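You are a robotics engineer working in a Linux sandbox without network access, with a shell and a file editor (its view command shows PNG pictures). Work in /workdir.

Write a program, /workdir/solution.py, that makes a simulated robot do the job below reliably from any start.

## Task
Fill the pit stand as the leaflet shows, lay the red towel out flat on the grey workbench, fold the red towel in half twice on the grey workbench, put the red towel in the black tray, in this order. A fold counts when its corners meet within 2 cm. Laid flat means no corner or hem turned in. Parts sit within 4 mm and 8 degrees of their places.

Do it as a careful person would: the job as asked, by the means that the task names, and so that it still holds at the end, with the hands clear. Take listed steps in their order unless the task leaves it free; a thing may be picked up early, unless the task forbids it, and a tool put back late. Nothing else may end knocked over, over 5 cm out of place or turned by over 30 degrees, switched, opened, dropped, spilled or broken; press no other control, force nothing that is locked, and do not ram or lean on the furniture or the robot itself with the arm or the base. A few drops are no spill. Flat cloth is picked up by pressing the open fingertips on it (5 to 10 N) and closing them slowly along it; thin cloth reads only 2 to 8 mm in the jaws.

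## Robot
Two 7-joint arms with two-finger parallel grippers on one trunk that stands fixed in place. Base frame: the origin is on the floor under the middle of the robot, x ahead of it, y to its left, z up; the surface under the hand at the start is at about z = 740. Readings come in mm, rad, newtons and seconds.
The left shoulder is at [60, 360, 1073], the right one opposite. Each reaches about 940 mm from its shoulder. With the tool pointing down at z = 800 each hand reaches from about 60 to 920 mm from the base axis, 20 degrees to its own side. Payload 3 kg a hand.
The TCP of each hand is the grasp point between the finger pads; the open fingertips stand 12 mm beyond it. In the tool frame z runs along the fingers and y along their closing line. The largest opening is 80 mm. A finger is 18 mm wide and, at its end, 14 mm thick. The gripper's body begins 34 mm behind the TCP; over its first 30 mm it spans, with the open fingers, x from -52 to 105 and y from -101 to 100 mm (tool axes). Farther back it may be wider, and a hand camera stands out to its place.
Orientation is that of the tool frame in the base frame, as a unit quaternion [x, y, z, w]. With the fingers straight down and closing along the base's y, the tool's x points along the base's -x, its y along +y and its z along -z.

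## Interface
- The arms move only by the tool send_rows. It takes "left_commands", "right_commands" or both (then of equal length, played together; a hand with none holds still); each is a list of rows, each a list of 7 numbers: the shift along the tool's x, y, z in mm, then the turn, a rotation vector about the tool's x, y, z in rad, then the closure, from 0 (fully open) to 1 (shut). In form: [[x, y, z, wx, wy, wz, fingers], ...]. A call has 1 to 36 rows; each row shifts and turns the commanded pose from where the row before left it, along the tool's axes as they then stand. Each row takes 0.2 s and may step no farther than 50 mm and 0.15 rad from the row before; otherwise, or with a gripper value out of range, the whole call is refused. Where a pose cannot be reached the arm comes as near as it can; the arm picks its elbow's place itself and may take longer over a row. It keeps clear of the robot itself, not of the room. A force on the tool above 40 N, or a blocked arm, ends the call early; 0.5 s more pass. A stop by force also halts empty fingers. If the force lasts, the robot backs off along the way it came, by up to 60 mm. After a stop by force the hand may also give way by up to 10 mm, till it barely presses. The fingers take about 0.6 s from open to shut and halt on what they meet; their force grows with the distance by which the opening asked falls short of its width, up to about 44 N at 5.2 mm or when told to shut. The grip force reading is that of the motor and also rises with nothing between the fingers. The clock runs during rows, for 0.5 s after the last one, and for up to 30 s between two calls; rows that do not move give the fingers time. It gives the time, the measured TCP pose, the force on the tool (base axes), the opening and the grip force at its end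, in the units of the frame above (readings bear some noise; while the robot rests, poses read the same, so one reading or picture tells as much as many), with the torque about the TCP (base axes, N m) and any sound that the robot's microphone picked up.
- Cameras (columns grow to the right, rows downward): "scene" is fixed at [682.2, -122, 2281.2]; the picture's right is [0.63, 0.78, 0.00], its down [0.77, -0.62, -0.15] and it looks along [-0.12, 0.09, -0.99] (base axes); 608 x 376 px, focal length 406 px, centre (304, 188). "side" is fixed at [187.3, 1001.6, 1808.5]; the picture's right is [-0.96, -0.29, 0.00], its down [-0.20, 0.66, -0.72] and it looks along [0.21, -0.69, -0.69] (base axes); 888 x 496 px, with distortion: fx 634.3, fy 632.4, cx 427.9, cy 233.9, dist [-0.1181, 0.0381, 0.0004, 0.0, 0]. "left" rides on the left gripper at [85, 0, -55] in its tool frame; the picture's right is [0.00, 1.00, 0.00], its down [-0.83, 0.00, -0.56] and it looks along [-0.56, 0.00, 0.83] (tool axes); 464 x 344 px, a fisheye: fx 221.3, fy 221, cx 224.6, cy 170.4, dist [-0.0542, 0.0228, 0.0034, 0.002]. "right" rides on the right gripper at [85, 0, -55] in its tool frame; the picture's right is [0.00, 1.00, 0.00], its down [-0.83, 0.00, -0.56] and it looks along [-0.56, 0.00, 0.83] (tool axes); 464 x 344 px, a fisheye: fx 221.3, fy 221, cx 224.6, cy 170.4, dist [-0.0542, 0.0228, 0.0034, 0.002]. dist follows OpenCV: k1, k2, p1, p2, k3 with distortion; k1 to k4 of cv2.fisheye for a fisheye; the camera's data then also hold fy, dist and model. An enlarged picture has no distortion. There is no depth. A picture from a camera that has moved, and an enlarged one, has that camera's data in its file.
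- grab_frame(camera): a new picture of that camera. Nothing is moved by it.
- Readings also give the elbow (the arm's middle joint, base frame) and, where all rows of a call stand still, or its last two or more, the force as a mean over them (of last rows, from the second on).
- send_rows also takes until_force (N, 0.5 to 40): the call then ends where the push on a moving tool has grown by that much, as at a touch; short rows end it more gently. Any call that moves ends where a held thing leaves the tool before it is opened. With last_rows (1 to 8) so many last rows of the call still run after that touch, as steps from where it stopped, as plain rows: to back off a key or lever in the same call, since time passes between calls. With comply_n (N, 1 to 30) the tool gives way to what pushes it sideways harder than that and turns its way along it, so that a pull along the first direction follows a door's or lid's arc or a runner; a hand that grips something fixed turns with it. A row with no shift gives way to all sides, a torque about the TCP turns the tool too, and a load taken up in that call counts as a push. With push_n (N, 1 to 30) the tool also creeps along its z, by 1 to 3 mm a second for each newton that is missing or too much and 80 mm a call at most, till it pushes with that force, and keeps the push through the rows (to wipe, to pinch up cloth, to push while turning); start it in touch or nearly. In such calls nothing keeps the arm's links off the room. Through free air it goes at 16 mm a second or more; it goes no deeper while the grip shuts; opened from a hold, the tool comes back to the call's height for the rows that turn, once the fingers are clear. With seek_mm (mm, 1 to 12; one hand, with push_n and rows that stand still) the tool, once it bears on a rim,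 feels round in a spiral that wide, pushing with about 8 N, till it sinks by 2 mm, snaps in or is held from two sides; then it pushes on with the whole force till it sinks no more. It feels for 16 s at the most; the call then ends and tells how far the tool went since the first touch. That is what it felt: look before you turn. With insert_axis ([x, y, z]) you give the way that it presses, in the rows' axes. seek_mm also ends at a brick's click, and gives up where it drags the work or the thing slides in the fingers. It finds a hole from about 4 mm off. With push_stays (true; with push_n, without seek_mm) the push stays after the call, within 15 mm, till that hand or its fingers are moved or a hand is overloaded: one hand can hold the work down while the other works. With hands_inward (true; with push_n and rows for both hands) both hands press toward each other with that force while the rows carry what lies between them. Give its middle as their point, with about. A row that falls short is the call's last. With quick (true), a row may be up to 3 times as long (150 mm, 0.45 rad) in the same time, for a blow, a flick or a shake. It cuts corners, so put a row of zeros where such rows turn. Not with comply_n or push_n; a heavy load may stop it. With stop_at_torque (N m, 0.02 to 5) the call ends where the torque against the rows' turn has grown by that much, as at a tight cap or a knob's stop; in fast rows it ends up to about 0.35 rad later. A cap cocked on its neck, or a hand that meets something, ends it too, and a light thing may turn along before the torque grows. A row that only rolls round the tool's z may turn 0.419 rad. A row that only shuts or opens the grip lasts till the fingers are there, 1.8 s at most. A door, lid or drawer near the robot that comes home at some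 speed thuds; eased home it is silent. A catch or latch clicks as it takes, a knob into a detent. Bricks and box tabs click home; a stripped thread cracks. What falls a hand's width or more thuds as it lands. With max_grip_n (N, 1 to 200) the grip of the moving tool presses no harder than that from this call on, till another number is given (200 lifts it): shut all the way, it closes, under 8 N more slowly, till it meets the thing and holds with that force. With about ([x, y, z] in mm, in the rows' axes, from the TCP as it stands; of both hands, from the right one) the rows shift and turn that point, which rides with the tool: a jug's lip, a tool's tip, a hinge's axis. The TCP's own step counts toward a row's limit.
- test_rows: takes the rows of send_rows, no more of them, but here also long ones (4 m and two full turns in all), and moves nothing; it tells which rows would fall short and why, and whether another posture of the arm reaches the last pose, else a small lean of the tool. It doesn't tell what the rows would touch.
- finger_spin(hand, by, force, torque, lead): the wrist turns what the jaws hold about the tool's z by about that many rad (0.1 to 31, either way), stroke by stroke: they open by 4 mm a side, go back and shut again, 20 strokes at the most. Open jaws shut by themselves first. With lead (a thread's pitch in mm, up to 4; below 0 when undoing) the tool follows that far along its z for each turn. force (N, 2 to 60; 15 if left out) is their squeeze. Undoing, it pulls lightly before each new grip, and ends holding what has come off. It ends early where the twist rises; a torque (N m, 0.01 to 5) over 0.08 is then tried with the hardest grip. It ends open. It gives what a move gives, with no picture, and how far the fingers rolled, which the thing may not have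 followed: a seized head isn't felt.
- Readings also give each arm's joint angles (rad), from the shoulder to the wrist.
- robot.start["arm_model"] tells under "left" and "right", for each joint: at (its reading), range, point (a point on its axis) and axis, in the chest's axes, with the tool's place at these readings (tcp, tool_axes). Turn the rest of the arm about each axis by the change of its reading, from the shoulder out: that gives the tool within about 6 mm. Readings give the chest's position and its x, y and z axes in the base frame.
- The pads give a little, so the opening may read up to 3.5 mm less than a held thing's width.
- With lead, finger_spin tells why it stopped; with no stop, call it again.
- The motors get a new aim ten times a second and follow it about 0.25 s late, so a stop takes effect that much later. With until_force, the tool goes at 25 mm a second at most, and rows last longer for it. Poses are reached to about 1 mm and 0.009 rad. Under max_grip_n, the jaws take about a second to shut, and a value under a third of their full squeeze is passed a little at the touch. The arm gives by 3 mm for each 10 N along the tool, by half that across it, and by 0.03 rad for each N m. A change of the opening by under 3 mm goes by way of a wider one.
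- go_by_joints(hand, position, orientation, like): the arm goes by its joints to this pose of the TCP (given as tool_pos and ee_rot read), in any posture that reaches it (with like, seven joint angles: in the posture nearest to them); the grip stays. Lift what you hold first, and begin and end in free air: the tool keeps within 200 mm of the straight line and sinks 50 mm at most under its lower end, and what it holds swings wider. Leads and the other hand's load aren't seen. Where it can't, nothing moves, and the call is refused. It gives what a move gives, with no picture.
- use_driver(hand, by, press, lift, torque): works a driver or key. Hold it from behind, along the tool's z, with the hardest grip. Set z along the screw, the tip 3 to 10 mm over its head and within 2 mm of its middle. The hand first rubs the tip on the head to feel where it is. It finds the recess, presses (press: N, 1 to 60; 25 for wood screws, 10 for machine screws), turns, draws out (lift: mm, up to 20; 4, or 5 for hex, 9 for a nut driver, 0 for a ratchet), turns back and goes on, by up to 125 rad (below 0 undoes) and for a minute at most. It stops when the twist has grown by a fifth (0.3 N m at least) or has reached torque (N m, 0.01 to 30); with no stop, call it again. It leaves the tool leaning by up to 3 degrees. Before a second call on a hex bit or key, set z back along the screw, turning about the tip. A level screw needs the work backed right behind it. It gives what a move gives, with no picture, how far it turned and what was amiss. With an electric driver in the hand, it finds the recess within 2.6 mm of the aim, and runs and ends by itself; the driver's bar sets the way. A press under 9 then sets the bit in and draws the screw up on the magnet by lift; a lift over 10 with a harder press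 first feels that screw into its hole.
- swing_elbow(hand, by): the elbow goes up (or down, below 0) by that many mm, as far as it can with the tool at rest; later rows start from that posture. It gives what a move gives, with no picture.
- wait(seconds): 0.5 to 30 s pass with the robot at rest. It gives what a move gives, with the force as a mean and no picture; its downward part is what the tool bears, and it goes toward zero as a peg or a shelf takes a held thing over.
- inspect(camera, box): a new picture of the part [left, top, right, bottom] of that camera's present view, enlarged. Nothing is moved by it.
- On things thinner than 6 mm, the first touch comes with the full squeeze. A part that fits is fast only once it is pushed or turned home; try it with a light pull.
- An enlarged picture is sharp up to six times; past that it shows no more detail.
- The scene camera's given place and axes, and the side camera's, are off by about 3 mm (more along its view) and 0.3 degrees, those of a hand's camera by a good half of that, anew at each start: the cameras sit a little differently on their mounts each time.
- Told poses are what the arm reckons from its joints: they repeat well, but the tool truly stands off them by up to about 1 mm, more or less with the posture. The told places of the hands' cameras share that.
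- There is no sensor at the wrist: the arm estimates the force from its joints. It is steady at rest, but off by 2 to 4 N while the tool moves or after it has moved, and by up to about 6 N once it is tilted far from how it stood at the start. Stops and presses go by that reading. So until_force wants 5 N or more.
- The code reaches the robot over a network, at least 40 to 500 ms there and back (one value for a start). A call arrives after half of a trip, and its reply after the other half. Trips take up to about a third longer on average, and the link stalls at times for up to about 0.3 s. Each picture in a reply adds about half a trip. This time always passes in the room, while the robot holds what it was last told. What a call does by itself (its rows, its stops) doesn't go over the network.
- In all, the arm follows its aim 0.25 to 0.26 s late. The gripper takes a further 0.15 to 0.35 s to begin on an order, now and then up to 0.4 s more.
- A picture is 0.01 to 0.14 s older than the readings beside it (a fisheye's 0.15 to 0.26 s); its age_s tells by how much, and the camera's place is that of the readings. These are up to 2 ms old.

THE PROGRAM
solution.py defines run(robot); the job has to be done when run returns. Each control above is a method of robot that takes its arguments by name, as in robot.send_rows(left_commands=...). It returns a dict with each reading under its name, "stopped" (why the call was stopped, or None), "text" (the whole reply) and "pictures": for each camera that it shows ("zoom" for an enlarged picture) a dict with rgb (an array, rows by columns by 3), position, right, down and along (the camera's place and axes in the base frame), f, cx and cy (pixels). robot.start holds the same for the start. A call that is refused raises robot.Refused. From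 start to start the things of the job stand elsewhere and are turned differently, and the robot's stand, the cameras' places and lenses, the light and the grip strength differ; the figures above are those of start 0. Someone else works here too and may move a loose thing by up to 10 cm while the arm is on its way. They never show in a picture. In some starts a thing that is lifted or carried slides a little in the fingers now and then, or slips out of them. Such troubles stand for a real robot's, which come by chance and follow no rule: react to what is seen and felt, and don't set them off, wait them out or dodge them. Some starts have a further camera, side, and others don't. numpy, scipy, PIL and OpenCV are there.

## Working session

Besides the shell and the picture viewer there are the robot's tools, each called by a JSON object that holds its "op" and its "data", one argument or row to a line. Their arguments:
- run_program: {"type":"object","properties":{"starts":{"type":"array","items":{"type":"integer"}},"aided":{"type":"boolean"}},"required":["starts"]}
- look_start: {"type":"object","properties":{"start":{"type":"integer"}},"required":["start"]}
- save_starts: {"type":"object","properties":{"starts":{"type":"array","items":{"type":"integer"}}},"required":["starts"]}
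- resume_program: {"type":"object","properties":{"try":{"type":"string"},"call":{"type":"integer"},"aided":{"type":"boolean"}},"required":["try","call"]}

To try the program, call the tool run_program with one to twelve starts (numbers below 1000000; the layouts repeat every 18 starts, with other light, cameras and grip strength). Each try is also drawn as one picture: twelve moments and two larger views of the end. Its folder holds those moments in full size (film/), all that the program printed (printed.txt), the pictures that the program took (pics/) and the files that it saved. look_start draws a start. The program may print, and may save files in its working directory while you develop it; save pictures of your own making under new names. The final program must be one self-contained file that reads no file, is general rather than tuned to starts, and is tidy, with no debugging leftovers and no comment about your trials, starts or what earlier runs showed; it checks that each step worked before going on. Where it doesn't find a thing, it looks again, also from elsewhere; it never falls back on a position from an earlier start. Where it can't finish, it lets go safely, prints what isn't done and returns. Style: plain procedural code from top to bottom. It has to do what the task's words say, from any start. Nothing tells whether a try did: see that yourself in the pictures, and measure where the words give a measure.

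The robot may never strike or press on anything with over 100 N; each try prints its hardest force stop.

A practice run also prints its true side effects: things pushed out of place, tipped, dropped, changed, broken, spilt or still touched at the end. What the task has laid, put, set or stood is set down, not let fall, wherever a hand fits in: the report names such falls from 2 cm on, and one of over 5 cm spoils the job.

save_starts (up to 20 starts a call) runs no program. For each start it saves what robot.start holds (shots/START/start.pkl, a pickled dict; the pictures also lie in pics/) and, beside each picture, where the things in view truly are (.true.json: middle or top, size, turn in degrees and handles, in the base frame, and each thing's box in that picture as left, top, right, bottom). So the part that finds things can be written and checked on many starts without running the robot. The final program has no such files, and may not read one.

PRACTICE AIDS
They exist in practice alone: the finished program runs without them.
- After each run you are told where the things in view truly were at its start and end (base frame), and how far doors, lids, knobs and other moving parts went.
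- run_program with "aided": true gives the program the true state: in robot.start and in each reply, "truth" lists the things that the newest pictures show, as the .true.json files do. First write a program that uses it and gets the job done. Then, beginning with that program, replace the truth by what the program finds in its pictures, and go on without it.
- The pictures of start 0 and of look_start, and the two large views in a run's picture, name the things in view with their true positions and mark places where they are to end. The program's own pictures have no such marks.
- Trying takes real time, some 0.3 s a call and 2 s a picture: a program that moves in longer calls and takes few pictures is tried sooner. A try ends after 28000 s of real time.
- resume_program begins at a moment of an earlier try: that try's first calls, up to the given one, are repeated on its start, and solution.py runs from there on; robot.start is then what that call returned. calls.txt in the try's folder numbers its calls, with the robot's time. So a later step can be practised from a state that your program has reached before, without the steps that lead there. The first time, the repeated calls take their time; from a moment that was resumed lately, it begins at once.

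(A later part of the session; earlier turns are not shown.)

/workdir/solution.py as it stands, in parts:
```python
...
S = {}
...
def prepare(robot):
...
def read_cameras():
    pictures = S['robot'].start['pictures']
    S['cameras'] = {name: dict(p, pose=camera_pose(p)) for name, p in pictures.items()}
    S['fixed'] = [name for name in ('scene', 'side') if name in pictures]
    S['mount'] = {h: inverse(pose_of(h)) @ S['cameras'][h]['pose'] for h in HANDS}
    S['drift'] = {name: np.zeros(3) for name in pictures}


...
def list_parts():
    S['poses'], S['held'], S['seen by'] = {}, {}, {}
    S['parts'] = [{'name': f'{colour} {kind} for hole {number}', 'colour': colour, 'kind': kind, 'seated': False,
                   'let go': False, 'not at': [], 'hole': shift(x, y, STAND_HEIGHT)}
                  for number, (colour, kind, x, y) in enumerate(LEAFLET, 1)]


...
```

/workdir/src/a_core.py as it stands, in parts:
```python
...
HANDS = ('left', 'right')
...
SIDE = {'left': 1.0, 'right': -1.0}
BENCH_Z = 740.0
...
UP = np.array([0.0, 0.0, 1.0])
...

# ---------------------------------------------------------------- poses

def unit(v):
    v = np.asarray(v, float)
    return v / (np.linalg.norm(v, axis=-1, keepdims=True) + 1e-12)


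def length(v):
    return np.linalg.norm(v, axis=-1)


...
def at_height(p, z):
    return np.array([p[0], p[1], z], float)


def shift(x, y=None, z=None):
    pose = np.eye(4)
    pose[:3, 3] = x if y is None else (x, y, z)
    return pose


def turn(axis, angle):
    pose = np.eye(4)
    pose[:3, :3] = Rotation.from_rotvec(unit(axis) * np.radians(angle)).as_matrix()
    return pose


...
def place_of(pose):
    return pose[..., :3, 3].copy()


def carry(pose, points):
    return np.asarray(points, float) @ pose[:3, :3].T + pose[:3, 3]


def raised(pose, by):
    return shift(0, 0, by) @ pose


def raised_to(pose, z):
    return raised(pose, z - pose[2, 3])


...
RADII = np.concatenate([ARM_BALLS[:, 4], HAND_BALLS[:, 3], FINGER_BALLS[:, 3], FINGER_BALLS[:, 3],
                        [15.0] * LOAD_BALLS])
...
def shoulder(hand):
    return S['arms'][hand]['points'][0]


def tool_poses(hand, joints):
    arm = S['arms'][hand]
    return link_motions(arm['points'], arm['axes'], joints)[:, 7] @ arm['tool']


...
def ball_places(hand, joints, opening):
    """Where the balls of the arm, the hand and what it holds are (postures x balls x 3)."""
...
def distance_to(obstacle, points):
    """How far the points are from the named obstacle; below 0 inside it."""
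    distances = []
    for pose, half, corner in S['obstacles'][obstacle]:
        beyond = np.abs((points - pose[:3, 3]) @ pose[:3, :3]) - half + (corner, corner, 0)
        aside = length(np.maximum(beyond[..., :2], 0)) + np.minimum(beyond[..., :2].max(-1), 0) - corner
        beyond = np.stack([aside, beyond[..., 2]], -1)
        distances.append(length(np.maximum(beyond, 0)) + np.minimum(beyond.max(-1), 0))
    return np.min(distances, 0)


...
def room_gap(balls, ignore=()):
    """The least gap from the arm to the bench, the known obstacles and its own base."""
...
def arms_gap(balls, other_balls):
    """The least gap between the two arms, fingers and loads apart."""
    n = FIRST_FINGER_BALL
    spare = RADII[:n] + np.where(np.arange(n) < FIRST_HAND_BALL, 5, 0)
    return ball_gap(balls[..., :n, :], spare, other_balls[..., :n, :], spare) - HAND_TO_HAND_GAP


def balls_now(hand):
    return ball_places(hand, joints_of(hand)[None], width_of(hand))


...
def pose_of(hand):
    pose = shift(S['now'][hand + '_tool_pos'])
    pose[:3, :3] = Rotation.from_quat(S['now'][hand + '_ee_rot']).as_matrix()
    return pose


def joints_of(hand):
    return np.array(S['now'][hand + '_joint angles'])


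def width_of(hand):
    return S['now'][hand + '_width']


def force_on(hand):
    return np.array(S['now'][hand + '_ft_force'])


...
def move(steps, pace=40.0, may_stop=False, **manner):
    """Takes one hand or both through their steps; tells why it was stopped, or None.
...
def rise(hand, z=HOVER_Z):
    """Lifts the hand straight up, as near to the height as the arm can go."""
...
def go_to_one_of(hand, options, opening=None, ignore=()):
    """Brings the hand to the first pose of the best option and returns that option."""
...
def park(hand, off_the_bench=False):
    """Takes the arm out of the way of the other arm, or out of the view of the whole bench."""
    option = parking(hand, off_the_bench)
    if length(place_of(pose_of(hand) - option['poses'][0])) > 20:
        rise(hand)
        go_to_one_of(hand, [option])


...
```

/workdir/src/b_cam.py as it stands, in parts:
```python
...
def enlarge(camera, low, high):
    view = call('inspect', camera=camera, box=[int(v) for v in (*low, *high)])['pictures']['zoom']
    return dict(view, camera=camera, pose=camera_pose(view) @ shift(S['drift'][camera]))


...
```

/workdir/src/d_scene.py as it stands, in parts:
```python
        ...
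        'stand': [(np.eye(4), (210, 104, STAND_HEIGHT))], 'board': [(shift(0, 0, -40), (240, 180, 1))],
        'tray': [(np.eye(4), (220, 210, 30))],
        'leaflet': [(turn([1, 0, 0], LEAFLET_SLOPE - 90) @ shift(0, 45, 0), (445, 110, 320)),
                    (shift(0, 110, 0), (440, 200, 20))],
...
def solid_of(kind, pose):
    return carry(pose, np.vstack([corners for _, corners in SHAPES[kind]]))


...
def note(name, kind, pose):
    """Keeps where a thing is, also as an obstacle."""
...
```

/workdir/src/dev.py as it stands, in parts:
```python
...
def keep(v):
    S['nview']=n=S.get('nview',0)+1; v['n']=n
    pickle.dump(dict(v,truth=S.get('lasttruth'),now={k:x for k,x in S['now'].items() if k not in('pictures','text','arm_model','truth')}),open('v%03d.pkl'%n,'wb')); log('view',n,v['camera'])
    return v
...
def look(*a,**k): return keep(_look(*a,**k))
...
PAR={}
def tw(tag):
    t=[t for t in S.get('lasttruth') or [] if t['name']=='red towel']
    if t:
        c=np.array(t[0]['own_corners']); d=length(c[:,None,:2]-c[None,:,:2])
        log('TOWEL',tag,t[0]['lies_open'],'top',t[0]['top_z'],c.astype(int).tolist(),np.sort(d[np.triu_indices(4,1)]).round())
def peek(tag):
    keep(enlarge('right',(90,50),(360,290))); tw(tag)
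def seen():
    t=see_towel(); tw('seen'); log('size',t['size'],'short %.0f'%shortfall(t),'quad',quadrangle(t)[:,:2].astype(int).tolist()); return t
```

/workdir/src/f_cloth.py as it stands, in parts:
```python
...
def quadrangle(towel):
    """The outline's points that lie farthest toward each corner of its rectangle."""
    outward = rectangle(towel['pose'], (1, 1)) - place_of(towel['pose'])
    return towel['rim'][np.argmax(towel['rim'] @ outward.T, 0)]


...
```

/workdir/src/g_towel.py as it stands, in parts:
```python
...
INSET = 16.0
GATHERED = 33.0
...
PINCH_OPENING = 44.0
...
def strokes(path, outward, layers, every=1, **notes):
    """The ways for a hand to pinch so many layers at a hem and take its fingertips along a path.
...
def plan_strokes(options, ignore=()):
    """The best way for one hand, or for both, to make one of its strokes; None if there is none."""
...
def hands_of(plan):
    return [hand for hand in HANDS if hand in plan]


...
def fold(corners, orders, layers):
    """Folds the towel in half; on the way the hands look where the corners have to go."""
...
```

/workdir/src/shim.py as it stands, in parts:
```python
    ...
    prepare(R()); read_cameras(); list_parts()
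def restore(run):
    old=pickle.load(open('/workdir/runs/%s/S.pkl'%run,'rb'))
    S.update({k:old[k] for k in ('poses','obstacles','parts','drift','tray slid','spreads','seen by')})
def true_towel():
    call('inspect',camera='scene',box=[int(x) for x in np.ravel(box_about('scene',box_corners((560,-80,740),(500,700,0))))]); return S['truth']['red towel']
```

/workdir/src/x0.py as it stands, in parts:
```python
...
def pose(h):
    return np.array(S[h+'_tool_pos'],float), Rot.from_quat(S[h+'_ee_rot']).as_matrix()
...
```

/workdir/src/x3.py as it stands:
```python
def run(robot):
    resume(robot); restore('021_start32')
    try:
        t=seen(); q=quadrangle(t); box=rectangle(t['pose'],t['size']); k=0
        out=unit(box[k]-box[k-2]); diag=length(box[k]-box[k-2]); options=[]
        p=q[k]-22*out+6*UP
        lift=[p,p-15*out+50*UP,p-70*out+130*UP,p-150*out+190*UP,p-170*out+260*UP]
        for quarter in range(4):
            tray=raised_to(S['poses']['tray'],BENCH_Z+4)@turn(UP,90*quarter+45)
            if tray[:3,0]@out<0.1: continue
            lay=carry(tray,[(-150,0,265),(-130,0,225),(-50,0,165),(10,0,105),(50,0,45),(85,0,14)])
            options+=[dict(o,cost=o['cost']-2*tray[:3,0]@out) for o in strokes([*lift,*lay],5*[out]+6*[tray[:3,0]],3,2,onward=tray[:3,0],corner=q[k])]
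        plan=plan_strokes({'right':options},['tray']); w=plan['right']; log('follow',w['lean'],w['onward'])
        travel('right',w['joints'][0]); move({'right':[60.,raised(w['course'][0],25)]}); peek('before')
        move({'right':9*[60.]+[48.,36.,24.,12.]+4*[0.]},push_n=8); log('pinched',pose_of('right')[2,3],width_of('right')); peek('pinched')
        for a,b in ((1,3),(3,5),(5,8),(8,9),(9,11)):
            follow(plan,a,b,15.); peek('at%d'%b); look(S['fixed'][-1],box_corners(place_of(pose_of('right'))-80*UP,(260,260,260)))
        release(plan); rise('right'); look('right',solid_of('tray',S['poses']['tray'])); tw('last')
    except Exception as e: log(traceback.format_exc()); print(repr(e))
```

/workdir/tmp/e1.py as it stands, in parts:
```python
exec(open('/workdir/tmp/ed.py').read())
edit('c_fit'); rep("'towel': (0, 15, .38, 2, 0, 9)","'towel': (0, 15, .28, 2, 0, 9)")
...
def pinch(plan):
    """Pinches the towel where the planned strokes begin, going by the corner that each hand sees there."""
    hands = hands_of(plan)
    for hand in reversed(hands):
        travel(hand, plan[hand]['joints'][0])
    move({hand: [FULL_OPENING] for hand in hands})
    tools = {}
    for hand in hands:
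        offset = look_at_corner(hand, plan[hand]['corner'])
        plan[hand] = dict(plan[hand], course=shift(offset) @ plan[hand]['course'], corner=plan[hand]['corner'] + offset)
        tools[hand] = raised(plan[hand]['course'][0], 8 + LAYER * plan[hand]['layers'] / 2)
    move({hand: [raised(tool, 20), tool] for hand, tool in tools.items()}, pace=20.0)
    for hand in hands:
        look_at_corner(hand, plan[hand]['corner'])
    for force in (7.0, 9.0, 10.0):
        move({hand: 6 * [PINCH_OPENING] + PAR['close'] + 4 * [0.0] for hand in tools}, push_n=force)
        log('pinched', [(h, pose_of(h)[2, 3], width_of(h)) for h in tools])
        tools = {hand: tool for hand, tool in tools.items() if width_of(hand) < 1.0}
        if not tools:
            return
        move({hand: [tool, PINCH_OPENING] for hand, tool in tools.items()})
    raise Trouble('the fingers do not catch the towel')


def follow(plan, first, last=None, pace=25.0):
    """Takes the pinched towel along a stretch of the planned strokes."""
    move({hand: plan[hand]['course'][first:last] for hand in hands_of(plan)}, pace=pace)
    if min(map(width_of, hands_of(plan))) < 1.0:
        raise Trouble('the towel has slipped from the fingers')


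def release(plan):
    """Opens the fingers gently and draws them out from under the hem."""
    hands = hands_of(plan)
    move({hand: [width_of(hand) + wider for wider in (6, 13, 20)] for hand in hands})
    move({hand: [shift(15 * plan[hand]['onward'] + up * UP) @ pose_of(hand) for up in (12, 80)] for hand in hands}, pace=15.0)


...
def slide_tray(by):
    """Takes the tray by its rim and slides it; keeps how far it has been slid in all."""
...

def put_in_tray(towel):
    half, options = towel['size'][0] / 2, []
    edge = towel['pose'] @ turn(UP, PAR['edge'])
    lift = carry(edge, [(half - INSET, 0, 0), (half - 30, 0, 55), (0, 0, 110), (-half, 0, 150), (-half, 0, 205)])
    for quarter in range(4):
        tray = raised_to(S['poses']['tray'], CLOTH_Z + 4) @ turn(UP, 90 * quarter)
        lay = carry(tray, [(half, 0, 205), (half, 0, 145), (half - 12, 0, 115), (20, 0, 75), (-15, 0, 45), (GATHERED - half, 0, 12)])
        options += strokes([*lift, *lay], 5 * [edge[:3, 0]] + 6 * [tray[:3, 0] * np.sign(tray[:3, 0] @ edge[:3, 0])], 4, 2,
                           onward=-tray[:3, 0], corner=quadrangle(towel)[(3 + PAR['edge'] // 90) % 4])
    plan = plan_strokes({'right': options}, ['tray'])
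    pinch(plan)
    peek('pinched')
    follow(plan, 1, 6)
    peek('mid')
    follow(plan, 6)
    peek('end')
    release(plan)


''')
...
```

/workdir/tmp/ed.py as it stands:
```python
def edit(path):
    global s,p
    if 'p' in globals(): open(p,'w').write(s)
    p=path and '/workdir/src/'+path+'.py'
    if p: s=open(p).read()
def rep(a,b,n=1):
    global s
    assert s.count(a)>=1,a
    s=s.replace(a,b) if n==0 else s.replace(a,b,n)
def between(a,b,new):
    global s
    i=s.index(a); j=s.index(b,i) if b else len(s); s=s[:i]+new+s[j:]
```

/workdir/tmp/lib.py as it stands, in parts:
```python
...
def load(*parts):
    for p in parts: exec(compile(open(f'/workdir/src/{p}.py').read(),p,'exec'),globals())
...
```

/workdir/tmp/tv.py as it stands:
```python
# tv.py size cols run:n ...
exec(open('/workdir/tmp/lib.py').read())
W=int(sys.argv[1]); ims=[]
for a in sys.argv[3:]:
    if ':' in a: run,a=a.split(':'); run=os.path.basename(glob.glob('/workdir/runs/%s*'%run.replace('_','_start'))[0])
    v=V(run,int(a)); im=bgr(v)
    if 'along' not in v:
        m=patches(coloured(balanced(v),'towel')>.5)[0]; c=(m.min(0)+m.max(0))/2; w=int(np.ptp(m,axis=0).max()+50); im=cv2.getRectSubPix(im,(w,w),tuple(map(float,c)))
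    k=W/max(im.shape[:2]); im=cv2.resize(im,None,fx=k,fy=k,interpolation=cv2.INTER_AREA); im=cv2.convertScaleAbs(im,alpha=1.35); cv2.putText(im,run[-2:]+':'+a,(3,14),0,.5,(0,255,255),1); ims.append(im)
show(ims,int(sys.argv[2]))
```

{"op": "resume_program", "data": {
  "try": "021_start32",
  "call": 205,
  "aided": true
}}

```text
start 32: the program ran to its end; ended at 439 s after 18 calls; force stops 0; side effects: towel tray was pushed out of place; picture: runs/022_start32/film.png
truly, at the start (base frame, mm): pit stand middle [364.0, 344.0, 751.0], turned -94.0 degrees; red oil tube middle [275.0, 341.0, 779.0], turned 6.0 degrees; yellow oil tube middle [518.0, 111.0, 779.0], turned -44.0 degrees; green oil tube middle [676.0, 372.0, 779.0], turned -170.0 degrees; hard case battery middle [615.0, 252.0, 775.0], turned -147.0 degrees; hard case battery middle [646.0, 452.0, 769.0], turned 162.0 degrees; purple nut driver middle [496.0, 340.0, 754.0], turned -90.0 degrees; orange nut driver middle [496.0, 436.0, 754.0], turned -90.0 degrees; teal nut driver middle [496.0, 244.0, 754.0], turned -90.0 degrees; pink nut driver middle [496.0, 388.0, 754.0], turned -90.0 degrees; silver nut driver middle [496.0, 292.0, 754.0], turned -90.0 degrees; red towel middle [683.0, -316.0, 759.0], its own corners [[670.0, -287.0, 743.0], [573.0, -337.0, 743.0], [789.0, -418.0, 743.0], [758.0, -196.0, 745.0]], 34% lying open; grey workbench top [670.0, 90.0, 740.0], turned 90.0 degrees; towel tray top [397.0, -283.0, 744.0], turned -87.0 degrees; pit kit board middle [530.0, 340.0, 743.0], turned -90.0 degrees; pit stand leaflet middle [822.0, 242.0, 873.0], turned -95.0 degrees
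truly, at the end (base frame, mm): pit stand middle [362.0, 346.0, 751.0], turned -94.0 degrees; red oil tube middle [275.0, 341.0, 779.0], turned 6.0 degrees; yellow oil tube middle [390.0, 380.0, 784.0], turned 26.0 degrees; green oil tube middle [676.0, 372.0, 779.0], turned -170.0 degrees; hard case battery middle [382.0, 260.0, 774.0], turned 86.0 degrees; hard case battery middle [646.0, 452.0, 769.0], turned 162.0 degrees; purple nut driver middle [496.0, 340.0, 754.0], turned -90.0 degrees; orange nut driver middle [496.0, 436.0, 754.0], turned -90.0 degrees; teal nut driver middle [496.0, 244.0, 754.0], turned -90.0 degrees; pink nut driver middle [496.0, 388.0, 754.0], turned -90.0 degrees; silver nut driver middle [496.0, 292.0, 754.0], turned -90.0 degrees; red towel middle [567.0, -135.0, 752.0], its own corners [[654.0, -171.0, 743.0], [651.0, -171.0, 748.0], [664.0, -189.0, 747.0], [644.0, -184.0, 764.0]], 28% lying open; grey workbench top [670.0, 90.0, 740.0], turned 90.0 degrees; towel tray top [396.0, -374.0, 744.0], turned -87.0 degrees
TypeError("'NoneType' object is not subscriptable")
```

```bash
cd /workdir && cat > tmp/dry.py <<'E'
# dry.py RUN VIEW : runs solution.py's run() offline up to the first motion
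import sys,pickle
src=open('/workdir/solution.py').read(); exec(src)
run_,n=sys.argv[1],int(sys.argv[2]); v=pickle.load(open(f'/workdir/runs/{run_}/v{n:03d}.pkl','rb'))
log=print
def resume(r):
    class R: Refused=KeyError; start=pickle.load(open('/workdir/shots/%d/start.pkl'%(int(run_.split('start')[1])%18),'rb'))
    prepare(R); read_cameras(); list_parts(); S['now'].update(v['now']); S['lasttruth']=v['truth']
def clear_charts(): yield v
def call(*a,**k): print('first motion',a); raise SystemExit
run(None)
E
sed -i '/tray\[:3,0\]@out<0.1/d' src/x3.py; ./mk a_core b_cam c_fit d_scene e_stand f_cloth g_towel dev shim x3; python3 tmp/dry.py 022_start32 1
```

```text
TOWEL seen 0.28 top 783.0 [[654, -171, 743], [651, -171, 748], [664, -189, 747], [644, -184, 764]] [ 3. 15. 16. 21. 21. 22.]
size [163.2 164.1] short 10 quad [[471, -90], [523, -231], [664, -187], [618, -37]]
follow (-90, -24) [ 0.8 -0.7  0. ]
Traceback (most recent call last):
  File "<string>", line 2074, in run
  File "<string>", line 439, in travel
Trouble: the right arm has no clear way

Trouble('the right arm has no clear way')
```

```bash
cd /workdir && cat > tmp/d1.py <<'E'
exec(open('/workdir/tmp/dry.py').read().replace('run(None)',''))
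def travel(h,g):
    a=joints_of(h); print(a,g); b=ball_places(h,np.linspace(a,g,13),80); print(room_gap(b),arms_gap(b,balls_now('left')),place_of(tool_poses(h,np.linspace(a,g,5))))
    for n in S['obstacles']:
        d=(distance_to(n,b[:,7:])-RADII[7:]).min()
        if d<30: print(n,d)
    raise SystemExit
run(None)
E
python3 tmp/d1.py 022_start32 1; python3 tmp/tv.py 400 1 022_32:1
```

```text
TOWEL seen 0.28 top 783.0 [[654, -171, 743], [651, -171, 748], [664, -189, 747], [644, -184, 764]] [ 3. 15. 16. 21. 21. 22.]
size [163.2 164.1] short 10 quad [[471, -90], [523, -231], [664, -187], [618, -37]]
follow (-90, -24) [ 0.8 -0.7  0. ]
[ 0.2 -1.2  1.2  2.7  1.   1.4 -0.8] [ 2.1  1.2 -1.4  2.5  1.9  1.   1.4]
[ 50.8  25.3  11.7  12.2  27.2  55.2  89.6  94.5  31.9  -8.1   4.8  65.8 138.4] [132.8 138.9 137.1 117.5 121.8 132.8 171.1 217.9 265.4 218.1 189.7 188.4 173.5] [[ 129.5  -15.5  982.7]
 [  76.7   54.5 1076.1]
 [ 146.    73.9  939.7]
 [ 275.1  -49.2  741.3]
 [ 486.8 -104.2  871.7]]
bench 21.724792918573115
```

View /workdir/tmp/a.png

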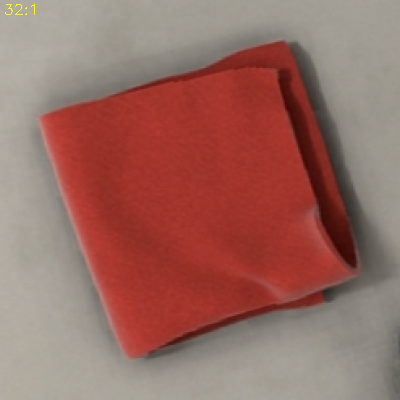

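```bash
cd /workdir && cat > /tmp/e.py <<'E'
exec(open('/workdir/tmp/ed.py').read()); edit('d_scene')
rep("""        'tray': [(np.eye(4), (220, 210, 30))],
""","""        'tray': [(np.eye(4), (220, 210, 1)), (shift(108, 0, 0), (4, 210, 30)), (shift(-108, 0, 0), (4, 210, 30)),
                 (shift(0, 103, 0), (220, 4, 30)), (shift(0, -103, 0), (220, 4, 30))],
""")
edit('shim')
rep("def true_towel","""    note('tray','tray',S['poses']['tray'])
def true_towel""")
edit('x3')
between("        for quarter","        travel(","""        for quarter,tilt in itertools.product(range(4),(0,8,16)):
            tray=raised_to(S['poses']['tray'],BENCH_Z+4)@turn(UP,90*quarter+45)
            lay=carry(tray,[(-130,0,265),(-115,0,225),(-50,0,165),(10,0,105),(50,0,45),(85,0,14)])
            for o in strokes([*lift,*lay],5*[out]+6*[tray[:3,0]],3,2,onward=tray[:3,0],corner=q[k]):
                o['course'][5:]=[shift(p)@turn(np.cross(UP,p-shoulder('right')),tilt)@shift(-p)@c for p,c in zip(lay,o['course'][5:])]
                options.append(dict(o,cost=o['cost']+tilt/8,poses=o['poses'][:1]+o['course'][::2],tilt=tilt))
        plan=plan_strokes({'right':options}); w=plan['right']; log('follow',w['lean'],w['onward'],w['tilt'],w['cost'],w['joints'][0])
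""")
edit(None)
E
python3 /tmp/e.py;  ./mk a_core b_cam c_fit d_scene e_stand f_cloth g_towel dev shim x3; python3 tmp/dry.py 022_start32 1
```

```text
TOWEL seen 0.28 top 783.0 [[654, -171, 743], [651, -171, 748], [664, -189, 747], [644, -184, 764]] [ 3. 15. 16. 21. 21. 22.]
size [163.2 164.1] short 10 quad [[471, -90], [523, -231], [664, -187], [618, -37]]
follow (90, -24) [-0.8  0.7  0. ] 0 6.739647959211925 [ 0.7  0.3 -0.   2.1 -0.4  1.  -0.1]
first motion ('go_by_joints',)
```

```bash
cd /workdir && ls runs | tail -3 && cat src/x3.py | head -5 && tail -2 runs/022_start32/calls.txt
```

```text
021_start27
021_start32
022_start32
def run(robot):
    resume(robot); restore('021_start32')
    try:
        t=seen(); q=quadrangle(t); box=rectangle(t['pose'],t['size']); k=0
        out=unit(box[k]-box[k-2]); diag=length(box[k]-box[k-2]); options=[]
222 437.9 s inspect
223 438.5 s inspect
```

{"op": "resume_program", "data": {
  "try": "021_start32",
  "call": 205,
  "aided": true
}}

```text
start 32: the program ran to its end; ended at 487 s after 44 calls; force stops 0; side effects: towel tray was pushed out of place; picture: runs/023_start32/film.png
truly, at the start (base frame, mm): pit stand middle [364.0, 344.0, 751.0], turned -94.0 degrees; red oil tube middle [275.0, 341.0, 779.0], turned 6.0 degrees; yellow oil tube middle [518.0, 111.0, 779.0], turned -44.0 degrees; green oil tube middle [676.0, 372.0, 779.0], turned -170.0 degrees; hard case battery middle [615.0, 252.0, 775.0], turned -147.0 degrees; hard case battery middle [646.0, 452.0, 769.0], turned 162.0 degrees; purple nut driver middle [496.0, 340.0, 754.0], turned -90.0 degrees; orange nut driver middle [496.0, 436.0, 754.0], turned -90.0 degrees; teal nut driver middle [496.0, 244.0, 754.0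], turned -90.0 degrees; pink nut driver middle [496.0, 388.0, 754.0], turned -90.0 degrees; silver nut driver middle [496.0, 292.0, 754.0], turned -90.0 degrees; red towel middle [683.0, -316.0, 759.0], its own corners [[670.0, -287.0, 743.0], [573.0, -337.0, 743.0], [789.0, -418.0, 743.0], [758.0, -196.0, 745.0]], 34% lying open; grey workbench top [670.0, 90.0, 740.0], turned 90.0 degrees; towel tray top [397.0, -283.0, 744.0], turned -87.0 degrees; pit kit board middle [530.0, 340.0, 743.0], turned -90.0 degrees; pit stand leaflet middle [822.0, 242.0, 873.0], turned -95.0 degrees
truly, at the end (base frame, mm): pit stand middle [362.0, 346.0, 751.0], turned -94.0 degrees; red oil tube middle [275.0, 341.0, 779.0], turned 6.0 degrees; yellow oil tube middle [390.0, 380.0, 784.0], turned 26.0 degrees; green oil tube middle [676.0, 372.0, 779.0], turned -170.0 degrees; hard case battery middle [382.0, 260.0, 774.0], turned 86.0 degrees; hard case battery middle [646.0, 452.0, 769.0], turned 162.0 degrees; purple nut driver middle [496.0, 340.0, 754.0], turned -90.0 degrees; orange nut driver middle [496.0, 436.0, 754.0], turned -90.0 degrees; teal nut driver middle [496.0, 244.0, 754.0], turned -90.0 degrees; pink nut driver middle [496.0, 388.0, 754.0], turned -90.0 degrees; silver nut driver middle [496.0, 292.0, 754.0], turned -90.0 degrees; red towel middle [397.0, -344.0, 757.0], its own corners [[493.0, -379.0, 751.0], [477.0, -399.0, 748.0], [475.0, -416.0, 747.0], [472.0, -401.0, 767.0]], 28% lying open; grey workbench top [670.0, 90.0, 740.0], turned 90.0 degrees; towel tray top [396.0, -374.0, 744.0], turned -87.0 degrees; black tray middle [396.0, -374.0, 755.0], turned -87.0 degrees
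```

```bash
cd /workdir && tmp/tl 023_start32 XXX; python3 tmp/tv.py 280 5 023_32:2 3 4 6 7 8 10 12 13 14
```

```text
 435.2 #13 TOWEL seen 0.28 top 783.0 [[654,-171,743],[651,-171,748],[664,-189,747],[644,-184,764]] [ 3. 15. 16. 21. 21. 22.]
 435.2 #13 size [163.2 164.2] short 10 quad [[471,-90],[523,-231],[665,-186],[618,-37]]
 435.2 #13 follow (90,-24) [-0.8 0.7 0. ] 0 6.74 [ 0.7 0.3 -0. 2.1 -0.4 1. -0.1]
 449.3 #18 TOWEL before 0.28 top 783.0 [[654,-171,743],[651,-171,748],[664,-189,747],[644,-184,764]] [ 3. 15. 16. 21. 21. 22.]
 455.6 #19 pinched 766.1 7.9
 455.6 #20 TOWEL pinched 0.27 top 789.0 [[654,-168,743],[651,-168,748],[664,-186,748],[644,-181,765]] [ 3. 15. 16. 21. 21. 22.]
 459.1 #22 TOWEL at3 0.15 top 888.0 [[638,-155,743],[635,-155,748],[644,-174,744],[630,-169,761]] [ 3. 15. 15. 16. 20. 21.]
 463.3 #25 TOWEL at5 0.12 top 1021.0 [[668,-129,821],[653,-146,826],[654,-159,822],[671,-160,845]] [13. 17. 23. 23. 31. 33.]
 471.3 #28 TOWEL at8 0.13 top 919.0 [[509,-400,780],[496,-412,767],[493,-427,760],[485,-417,780]] [12. 13. 15. 18. 29. 31.]
 474.2 #31 TOWEL at9 0.17 top 860.0 [[496,-386,759],[486,-401,748],[484,-418,747],[481,-402,768]] [ 5. 16. 17. 18. 22. 34.]
 477.8 #34 TOWEL at11 0.26 top 782.0 [[495,-379,751],[478,-397,748],[477,-415,747],[473,-399,767]] [ 5. 16. 18. 25. 30. 40.]
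 486.1 #39 TOWEL last 0.28 top 783.0 [[493,-379,751],[477,-399,748],[475,-416,747],[472,-401,767]] [ 5. 15. 17. 26. 30. 41.]
```

View /workdir/tmp/a.png

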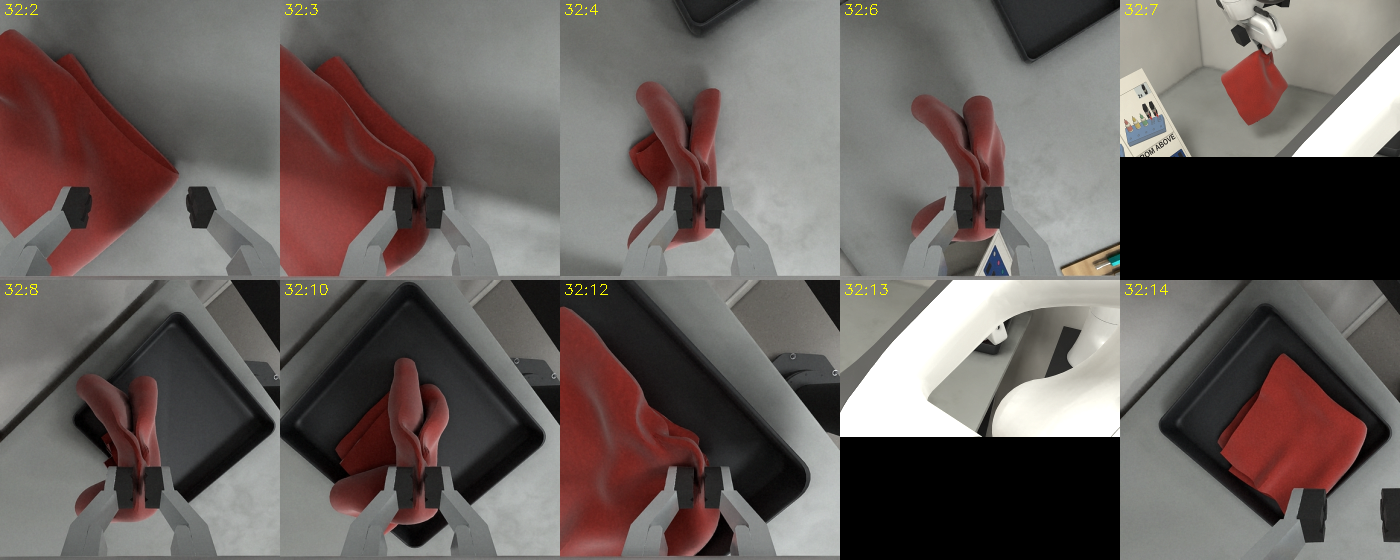

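```bash
cd /workdir
cat > /tmp/e.py <<'E'
exec(open('/workdir/tmp/ed.py').read()); edit('shim')
rep("""def restore(run):
""","""def restore(run):
    import glob
    run=min(glob.glob('/workdir/runs/%s*'%run),key=lambda r:length(np.subtract(pickle.load(open(r+'/start.pkl','rb'))['pictures']['scene']['position'],S['cameras']['scene']['position']))).split('/')[-1]; PAR['n']=int(run.split('start')[1])
""")
edit('g_towel')
rep("""    for force in (7.0, 9.0, 10.0):
        move({hand: 6 * [PINCH_OPENING] + PAR['close'] + 4 * [0.0] for hand in tools}, push_n=force)""",
"""    for force in (7.0, 9.0, 10.0):
        move({hand: 6 * [PINCH_OPENING] + PAR['close'] + 4 * [0.0] for hand in tools}, push_n=force, max_grip_n=PAR.get('grip', 200))""")
between("    move({hand: [shift(15 * plan","\n\n\n# ------","""    peek('opened')
    move({hand: [raised(pose_of(hand), 6)] for hand in hands})
    move({hand: [shift(22 * plan[hand]['onward'] + up * UP) @ pose_of(hand) for up in (6, 74)] for hand in hands}, pace=15.0)
    peek('released')""")
between("def put_in_tray",None,'''def put_in_tray(towel):
    """Draws the folded towel by its closed corner over a corner of the tray, with its open corners trailing."""
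    apex = quadrangle(towel)[1]
    outward = unit(apex - place_of(towel['pose']))
    trays = [raised_to(S['poses']['tray'], BENCH_Z) @ turn(UP, 45 + 90 * quarter) for quarter in range(4)]
    tray = max(trays, key=lambda pose: pose[:3, 0] @ outward)
    begin = apex - 22 * outward + 6 * UP
    path = [begin, begin + 25 * UP, *carry(tray, [(-175, 0, 55), (-110, 0, 62), (0, 0, 50), (70, 0, 38), (80, 0, 24)])]
    options = strokes(path, 2 * [outward] + 5 * [tray[:3, 0]], 3, 2, onward=tray[:3, 0], corner=apex)
    plan = min(filter(None, (plan_strokes({hand: options}) for hand in HANDS)), key=lambda plan: plan['cost'])
    hand, = hands_of(plan)
    log('follow', hand, plan[hand]['lean'], plan['cost'])
    travel(hand, plan[hand]['joints'][0]); move({hand:[60.,raised(plan[hand]['course'][0],25)]})
    move({hand:9*[60.]+[48.,36.,24.,12.]+4*[0.]},push_n=8); log('pinched',pose_of(hand)[2,3],width_of(hand)); peek('held',hand)
    for a,b in ((1,3),(3,4),(4,5),(5,7)):
        follow(plan,a,b,12.); peek('at%d'%b,hand)
    release(plan); rise(hand); look(hand,solid_of('tray',S['poses']['tray'])); tw('last')

''')
edit('dev')
rep("""def peek(tag):
    keep(enlarge('right',(90,50),(360,290))); tw(tag)""","""def peek(tag,hand=None):
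    hand=hand or max(HANDS,key=lambda h:pose_of(h)[0,3]-pose_of(h)[2,3]); keep(enlarge(hand,(90,50),(360,290))); tw(tag)""")
edit(None)
E
python3 /tmp/e.py
cat > src/x3.py <<'E'
def run(robot):
    global INSET,PINCH_OPENING,GATHERED
    resume(robot); restore('021')
    try:
        t=seen(); q=quadrangle(t); u=t['pose'][:3,0]; v=t['pose'][:3,1]
        for h,k in (('left',3),('right',2)):
            if len(sys.argv)>2: break
            p=at_height(q[k]-8*u-10*SIDE[h]*v,752)
            w=go_to_one_of(h,strokes([p,p-30*u],u,0)); T=w['course'][0]
            move({h:[0.,0.,0.,raised(T,22)]}); peek('over',h)
            move({h:8*[0.]},push_n=6); log('pinched z',pose_of(h)[2,3]); move({h:[raised(T,25)]}); peek('patted',h)
            T=shift(-22*u-12*SIDE[h]*v)@T; F={'left':2,'right':5}[h]
            for d in (-12,12):
                move({h:[raised(T,8)]}); move({h:6*[0.]},push_n=F); move({h:[shift(d*u)@pose_of(h)]},pace=3.,push_n=F); log('pinched z',F,d,pose_of(h)[2,3],force_on(h))
                move({h:[raised(pose_of(h),25)]}); peek('dragged',h)
            rise(h); park(h)
        t=seen()
        PAR.update({21:dict(close=[36,28,20,12,6],grip=200),23:dict(close=[36,28,20,12,6],grip=15),32:dict(close=[],grip=15)}[PAR['n']]); GATHERED=42
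        fold(quadrangle(t),[(1,2,3,0),(2,1,0,3)],2)
        t=seen(); slide_tray(-S['tray slid']); put_in_tray(seen())
    except Exception as e: log(traceback.format_exc()); print(repr(e))
import sys
E
./mk a_core b_cam c_fit d_scene e_stand f_cloth g_towel dev shim x3; python3 tmp/dry.py 021_start32 41 | tail -2; for s in 21 23; do python3 tmp/dry.py 021_start$s $(grep "view.*scene" runs/021_start$s/log.txt | tail -1 | awk '{print $4}') | tail -2; done
```

```text
follow [('left', (-90, 22), array([-0.2,  1. ,  0. ])), ('right', (90, 16), array([-0.2,  1. ,  0. ]))] 11.799994506798646
first motion ('go_by_joints',)

Trouble('the hands cannot fold the towel where it lies')
follow [('left', (-90, 16), array([-0.1,  1. ,  0. ])), ('right', (-90, -24), array([-0.1,  1. ,  0. ]))] 13.74796864139886
first motion ('go_by_joints',)
```

```bash
cd /workdir && sed -i 's/if len(sys.argv)>2: break/if robot is None: break/' src/x3.py && ./mk a_core b_cam c_fit d_scene e_stand f_cloth g_towel dev shim x3
```

```text
(no output)
```

{"op": "resume_program", "data": {
  "try": "021_start32",
  "call": 181,
  "aided": true
}}

```text
start 32: the program ran to its end; ended at 592 s after 139 calls; force stops 0; side effects: none; picture: runs/024_start32/film.png
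truly, at the start (base frame, mm): pit stand middle [364.0, 344.0, 751.0], turned -94.0 degrees; red oil tube middle [275.0, 341.0, 779.0], turned 6.0 degrees; yellow oil tube middle [518.0, 111.0, 779.0], turned -44.0 degrees; green oil tube middle [676.0, 372.0, 779.0], turned -170.0 degrees; hard case battery middle [615.0, 252.0, 775.0], turned -147.0 degrees; hard case battery middle [646.0, 452.0, 769.0], turned 162.0 degrees; purple nut driver middle [496.0, 340.0, 754.0], turned -90.0 degrees; orange nut driver middle [496.0, 436.0, 754.0], turned -90.0 degrees; teal nut driver middle [496.0, 244.0, 754.0], turned -90.0 degrees; pink nut driver middle [496.0, 388.0, 754.0], turned -90.0 degrees; silver nut driver middle [496.0, 292.0, 754.0], turned -90.0 degrees; red towel middle [683.0, -316.0, 759.0], its own corners [[670.0, -287.0, 743.0], [573.0, -337.0, 743.0], [789.0, -418.0, 743.0], [758.0, -196.0, 745.0]], 34% lying open; grey workbench top [670.0, 90.0, 740.0], turned 90.0 degrees; towel tray top [397.0, -283.0, 744.0], turned -87.0 degrees; pit kit board middle [530.0, 340.0, 743.0], turned -90.0 degrees; pit stand leaflet middle [822.0, 242.0, 873.0], turned -95.0 degrees
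truly, at the end (base frame, mm): pit stand middle [362.0, 346.0, 751.0], turned -94.0 degrees; red oil tube middle [275.0, 341.0, 779.0], turned 6.0 degrees; yellow oil tube middle [390.0, 380.0, 784.0], turned 26.0 degrees; green oil tube middle [676.0, 372.0, 779.0], turned -170.0 degrees; hard case battery middle [382.0, 260.0, 774.0], turned 86.0 degrees; hard case battery middle [646.0, 452.0, 769.0], turned 162.0 degrees; purple nut driver middle [496.0, 340.0, 754.0], turned -90.0 degrees; orange nut driver middle [496.0, 436.0, 754.0], turned -90.0 degrees; teal nut driver middle [496.0, 244.0, 754.0], turned -90.0 degrees; pink nut driver middle [496.0, 388.0, 754.0], turned -90.0 degrees; silver nut driver middle [496.0, 292.0, 754.0], turned -90.0 degrees; red towel middle [402.0, -297.0, 757.0], its own corners [[476.0, -229.0, 770.0], [471.0, -210.0, 764.0], [470.0, -231.0, 754.0], [476.0, -227.0, 747.0]], 27% lying open; grey workbench top [670.0, 90.0, 740.0], turned 90.0 degrees; towel tray top [397.0, -285.0, 744.0], turned -86.0 degrees; black tray middle [397.0, -285.0, 755.0], turned -86.0 degrees
```

```bash
cd /workdir && tmp/tl 024_start32 XXX | sed -E 's/\] \[[ 0-9.]*\]$/]/' | cut -c8-150; cat > tmp/vl <<'E'
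#!/bin/bash
grep -E "view|TOWEL" runs/$1/log.txt | awk '{if($3=="view") printf "%s%s ", $4,substr($5,1,1); else if($3=="TOWEL") printf "[%s] ",$4}'; echo
E
chmod +x tmp/vl; tmp/vl 024_start32
```

```text
#6 TOWEL seen 0.51 top 763.0 [[655,-192,744],[652,-192,749],[601,94,762],[592,98,743]]
#6 size [160.2 300.4] short 5 quad [[453,74],[500,-217],[654,-188],[603,98]]
#11 TOWEL over 0.51 top 763.0 [[655,-192,744],[652,-192,749],[601,94,762],[592,98,743]]
#12 pinched z 779.0
#14 TOWEL patted 0.51 top 763.0 [[655,-192,744],[652,-192,749],[601,94,762],[592,98,743]]
#17 pinched z 2 -12 772.3 [0.7 1.3 1.7]
#19 TOWEL dragged 0.51 top 763.0 [[655,-192,744],[652,-192,749],[601,94,762],[592,98,743]]
#22 pinched z 2 12 769.6 [-1.3 1.5 1.1]
#24 TOWEL dragged 0.51 top 762.0 [[655,-192,744],[652,-192,749],[602,94,761],[592,98,743]]
#33 TOWEL over 0.51 top 762.0 [[655,-192,744],[652,-192,749],[602,94,761],[592,98,743]]
#34 pinched z 777.0
#36 TOWEL patted 0.51 top 762.0 [[655,-192,744],[652,-192,749],[602,94,761],[592,98,743]]
#39 pinched z 5 -12 763.4 [0.9 1.2 1.5]
#41 TOWEL dragged 0.51 top 761.0 [[651,-194,743],[648,-193,749],[603,94,761],[592,98,743]]
#44 pinched z 5 12 761.6 [-1.5 0.5 2.8]
#46 TOWEL dragged 0.51 top 762.0 [[660,-192,743],[658,-191,749],[602,94,761],[592,98,743]]
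#55 TOWEL seen 0.51 top 762.0 [[660,-192,743],[658,-191,749],[602,94,761],[592,98,743]]
#55 size [160.6 302.6] short 5 quad [[453,74],[506,-220],[659,-188],[605,97]]
#55 follow [('left',(-90,22),([-0.2,1. ,0. ])),('right',(-90,-16),([-0.2,1. ,0. ]))] 13.82
#69 pinched [('left',(757.4),12.6),('right',(758.6),11.2)]
#70 TOWEL pinched 0.47 top 764.0 [[656,-178,745],[653,-179,754],[615,81,761],[605,85,743]]
#74 TOWEL mid 0.29 top 854.0 [[631,-35,836],[628,-35,844],[620,75,761],[611,80,743]]
#76 TOWEL end 0.24 top 780.0 [[636,45,761],[633,45,770],[625,73,750],[611,77,743]]
#78 TOWEL opened 0.25 top 799.0 [[637,41,780],[631,45,787],[626,72,751],[613,76,743]]
#81 TOWEL released 0.28 top 777.0 [[637,76,762],[631,93,758],[626,73,747],[613,77,743]]
#97 TOWEL seen 0.28 top 777.0 [[637,76,762],[631,93,758],[626,73,747],[613,77,743]]
#97 size [171.7 160.1] short 13 quad [[482,86],[480,-62],[636,-60],[632,95]]
#100 tray share right 0.77 [-2.4 -0.6 0. ]
#107 tray share right 0.77 [ 3.1 -0.8 0. ]
#107 tray slid [ 3.1 -0.8 0. ]
#115 TOWEL seen 0.28 top 777.0 [[637,76,762],[631,93,758],[626,73,747],[613,77,743]]
#115 size [171.7 160. ] short 13 quad [[483,87],[480,-62],[636,-60],[631,96]]
#115 follow right (-90,0) 3.93
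#119 pinched 761.9 13.4
#120 TOWEL held 0.26 top 782.0 [[631,71,763],[625,88,758],[620,69,747],[607,72,743]]
#122 TOWEL at3 0.25 top 811.0 [[592,-19,762],[581,-5,758],[583,-25,747],[569,-26,743]]
#124 TOWEL at4 0.25 top 821.0 [[585,-88,761],[578,-71,757],[575,-91,747],[562,-88,743]]
#126 TOWEL at5 0.23 top 809.0 [[496,-173,803],[495,-156,792],[497,-177,784],[506,-174,780]]
#128 TOWEL at7 0.26 top 782.0 [[471,-232,770],[467,-213,764],[466,-235,754],[472,-231,747]]
#130 TOWEL opened 0.26 top 779.0 [[476,-229,770],[471,-210,764],[470,-231,754],[476,-227,747]]
#133 TOWEL released 0.27 top 779.0 [[476,-229,770],[471,-210,764],[470,-231,754],[476,-227,747]]
#134 TOWEL last 0.27 top 779.0 [[476,-229,770],[471,-210,764],[470,-231,754],[476,-227,747]]
1s [seen] 2l [over] 3l [patted] 4l [dragged] 5l [dragged] 6r [over] 7r [patted] 8r [dragged] 9r [dragged] 10s [seen] 11l 12r 13l 14r 15r [pinched] 16l 17r 18r [mid] 19r [end] 20r [opened] 21r [released] 22s [seen] 23r 24r 25s [seen] 26r [held] 27r [at3] 28r [at4] 29r [at5] 30r [at7] 31r [opened] 32r [released] 33r [last] 
```

```bash
cd /workdir && python3 tmp/tv.py 280 5 024_32:15 19 20 21 22 26 28 29 30 33
```

```text
(no output)
```

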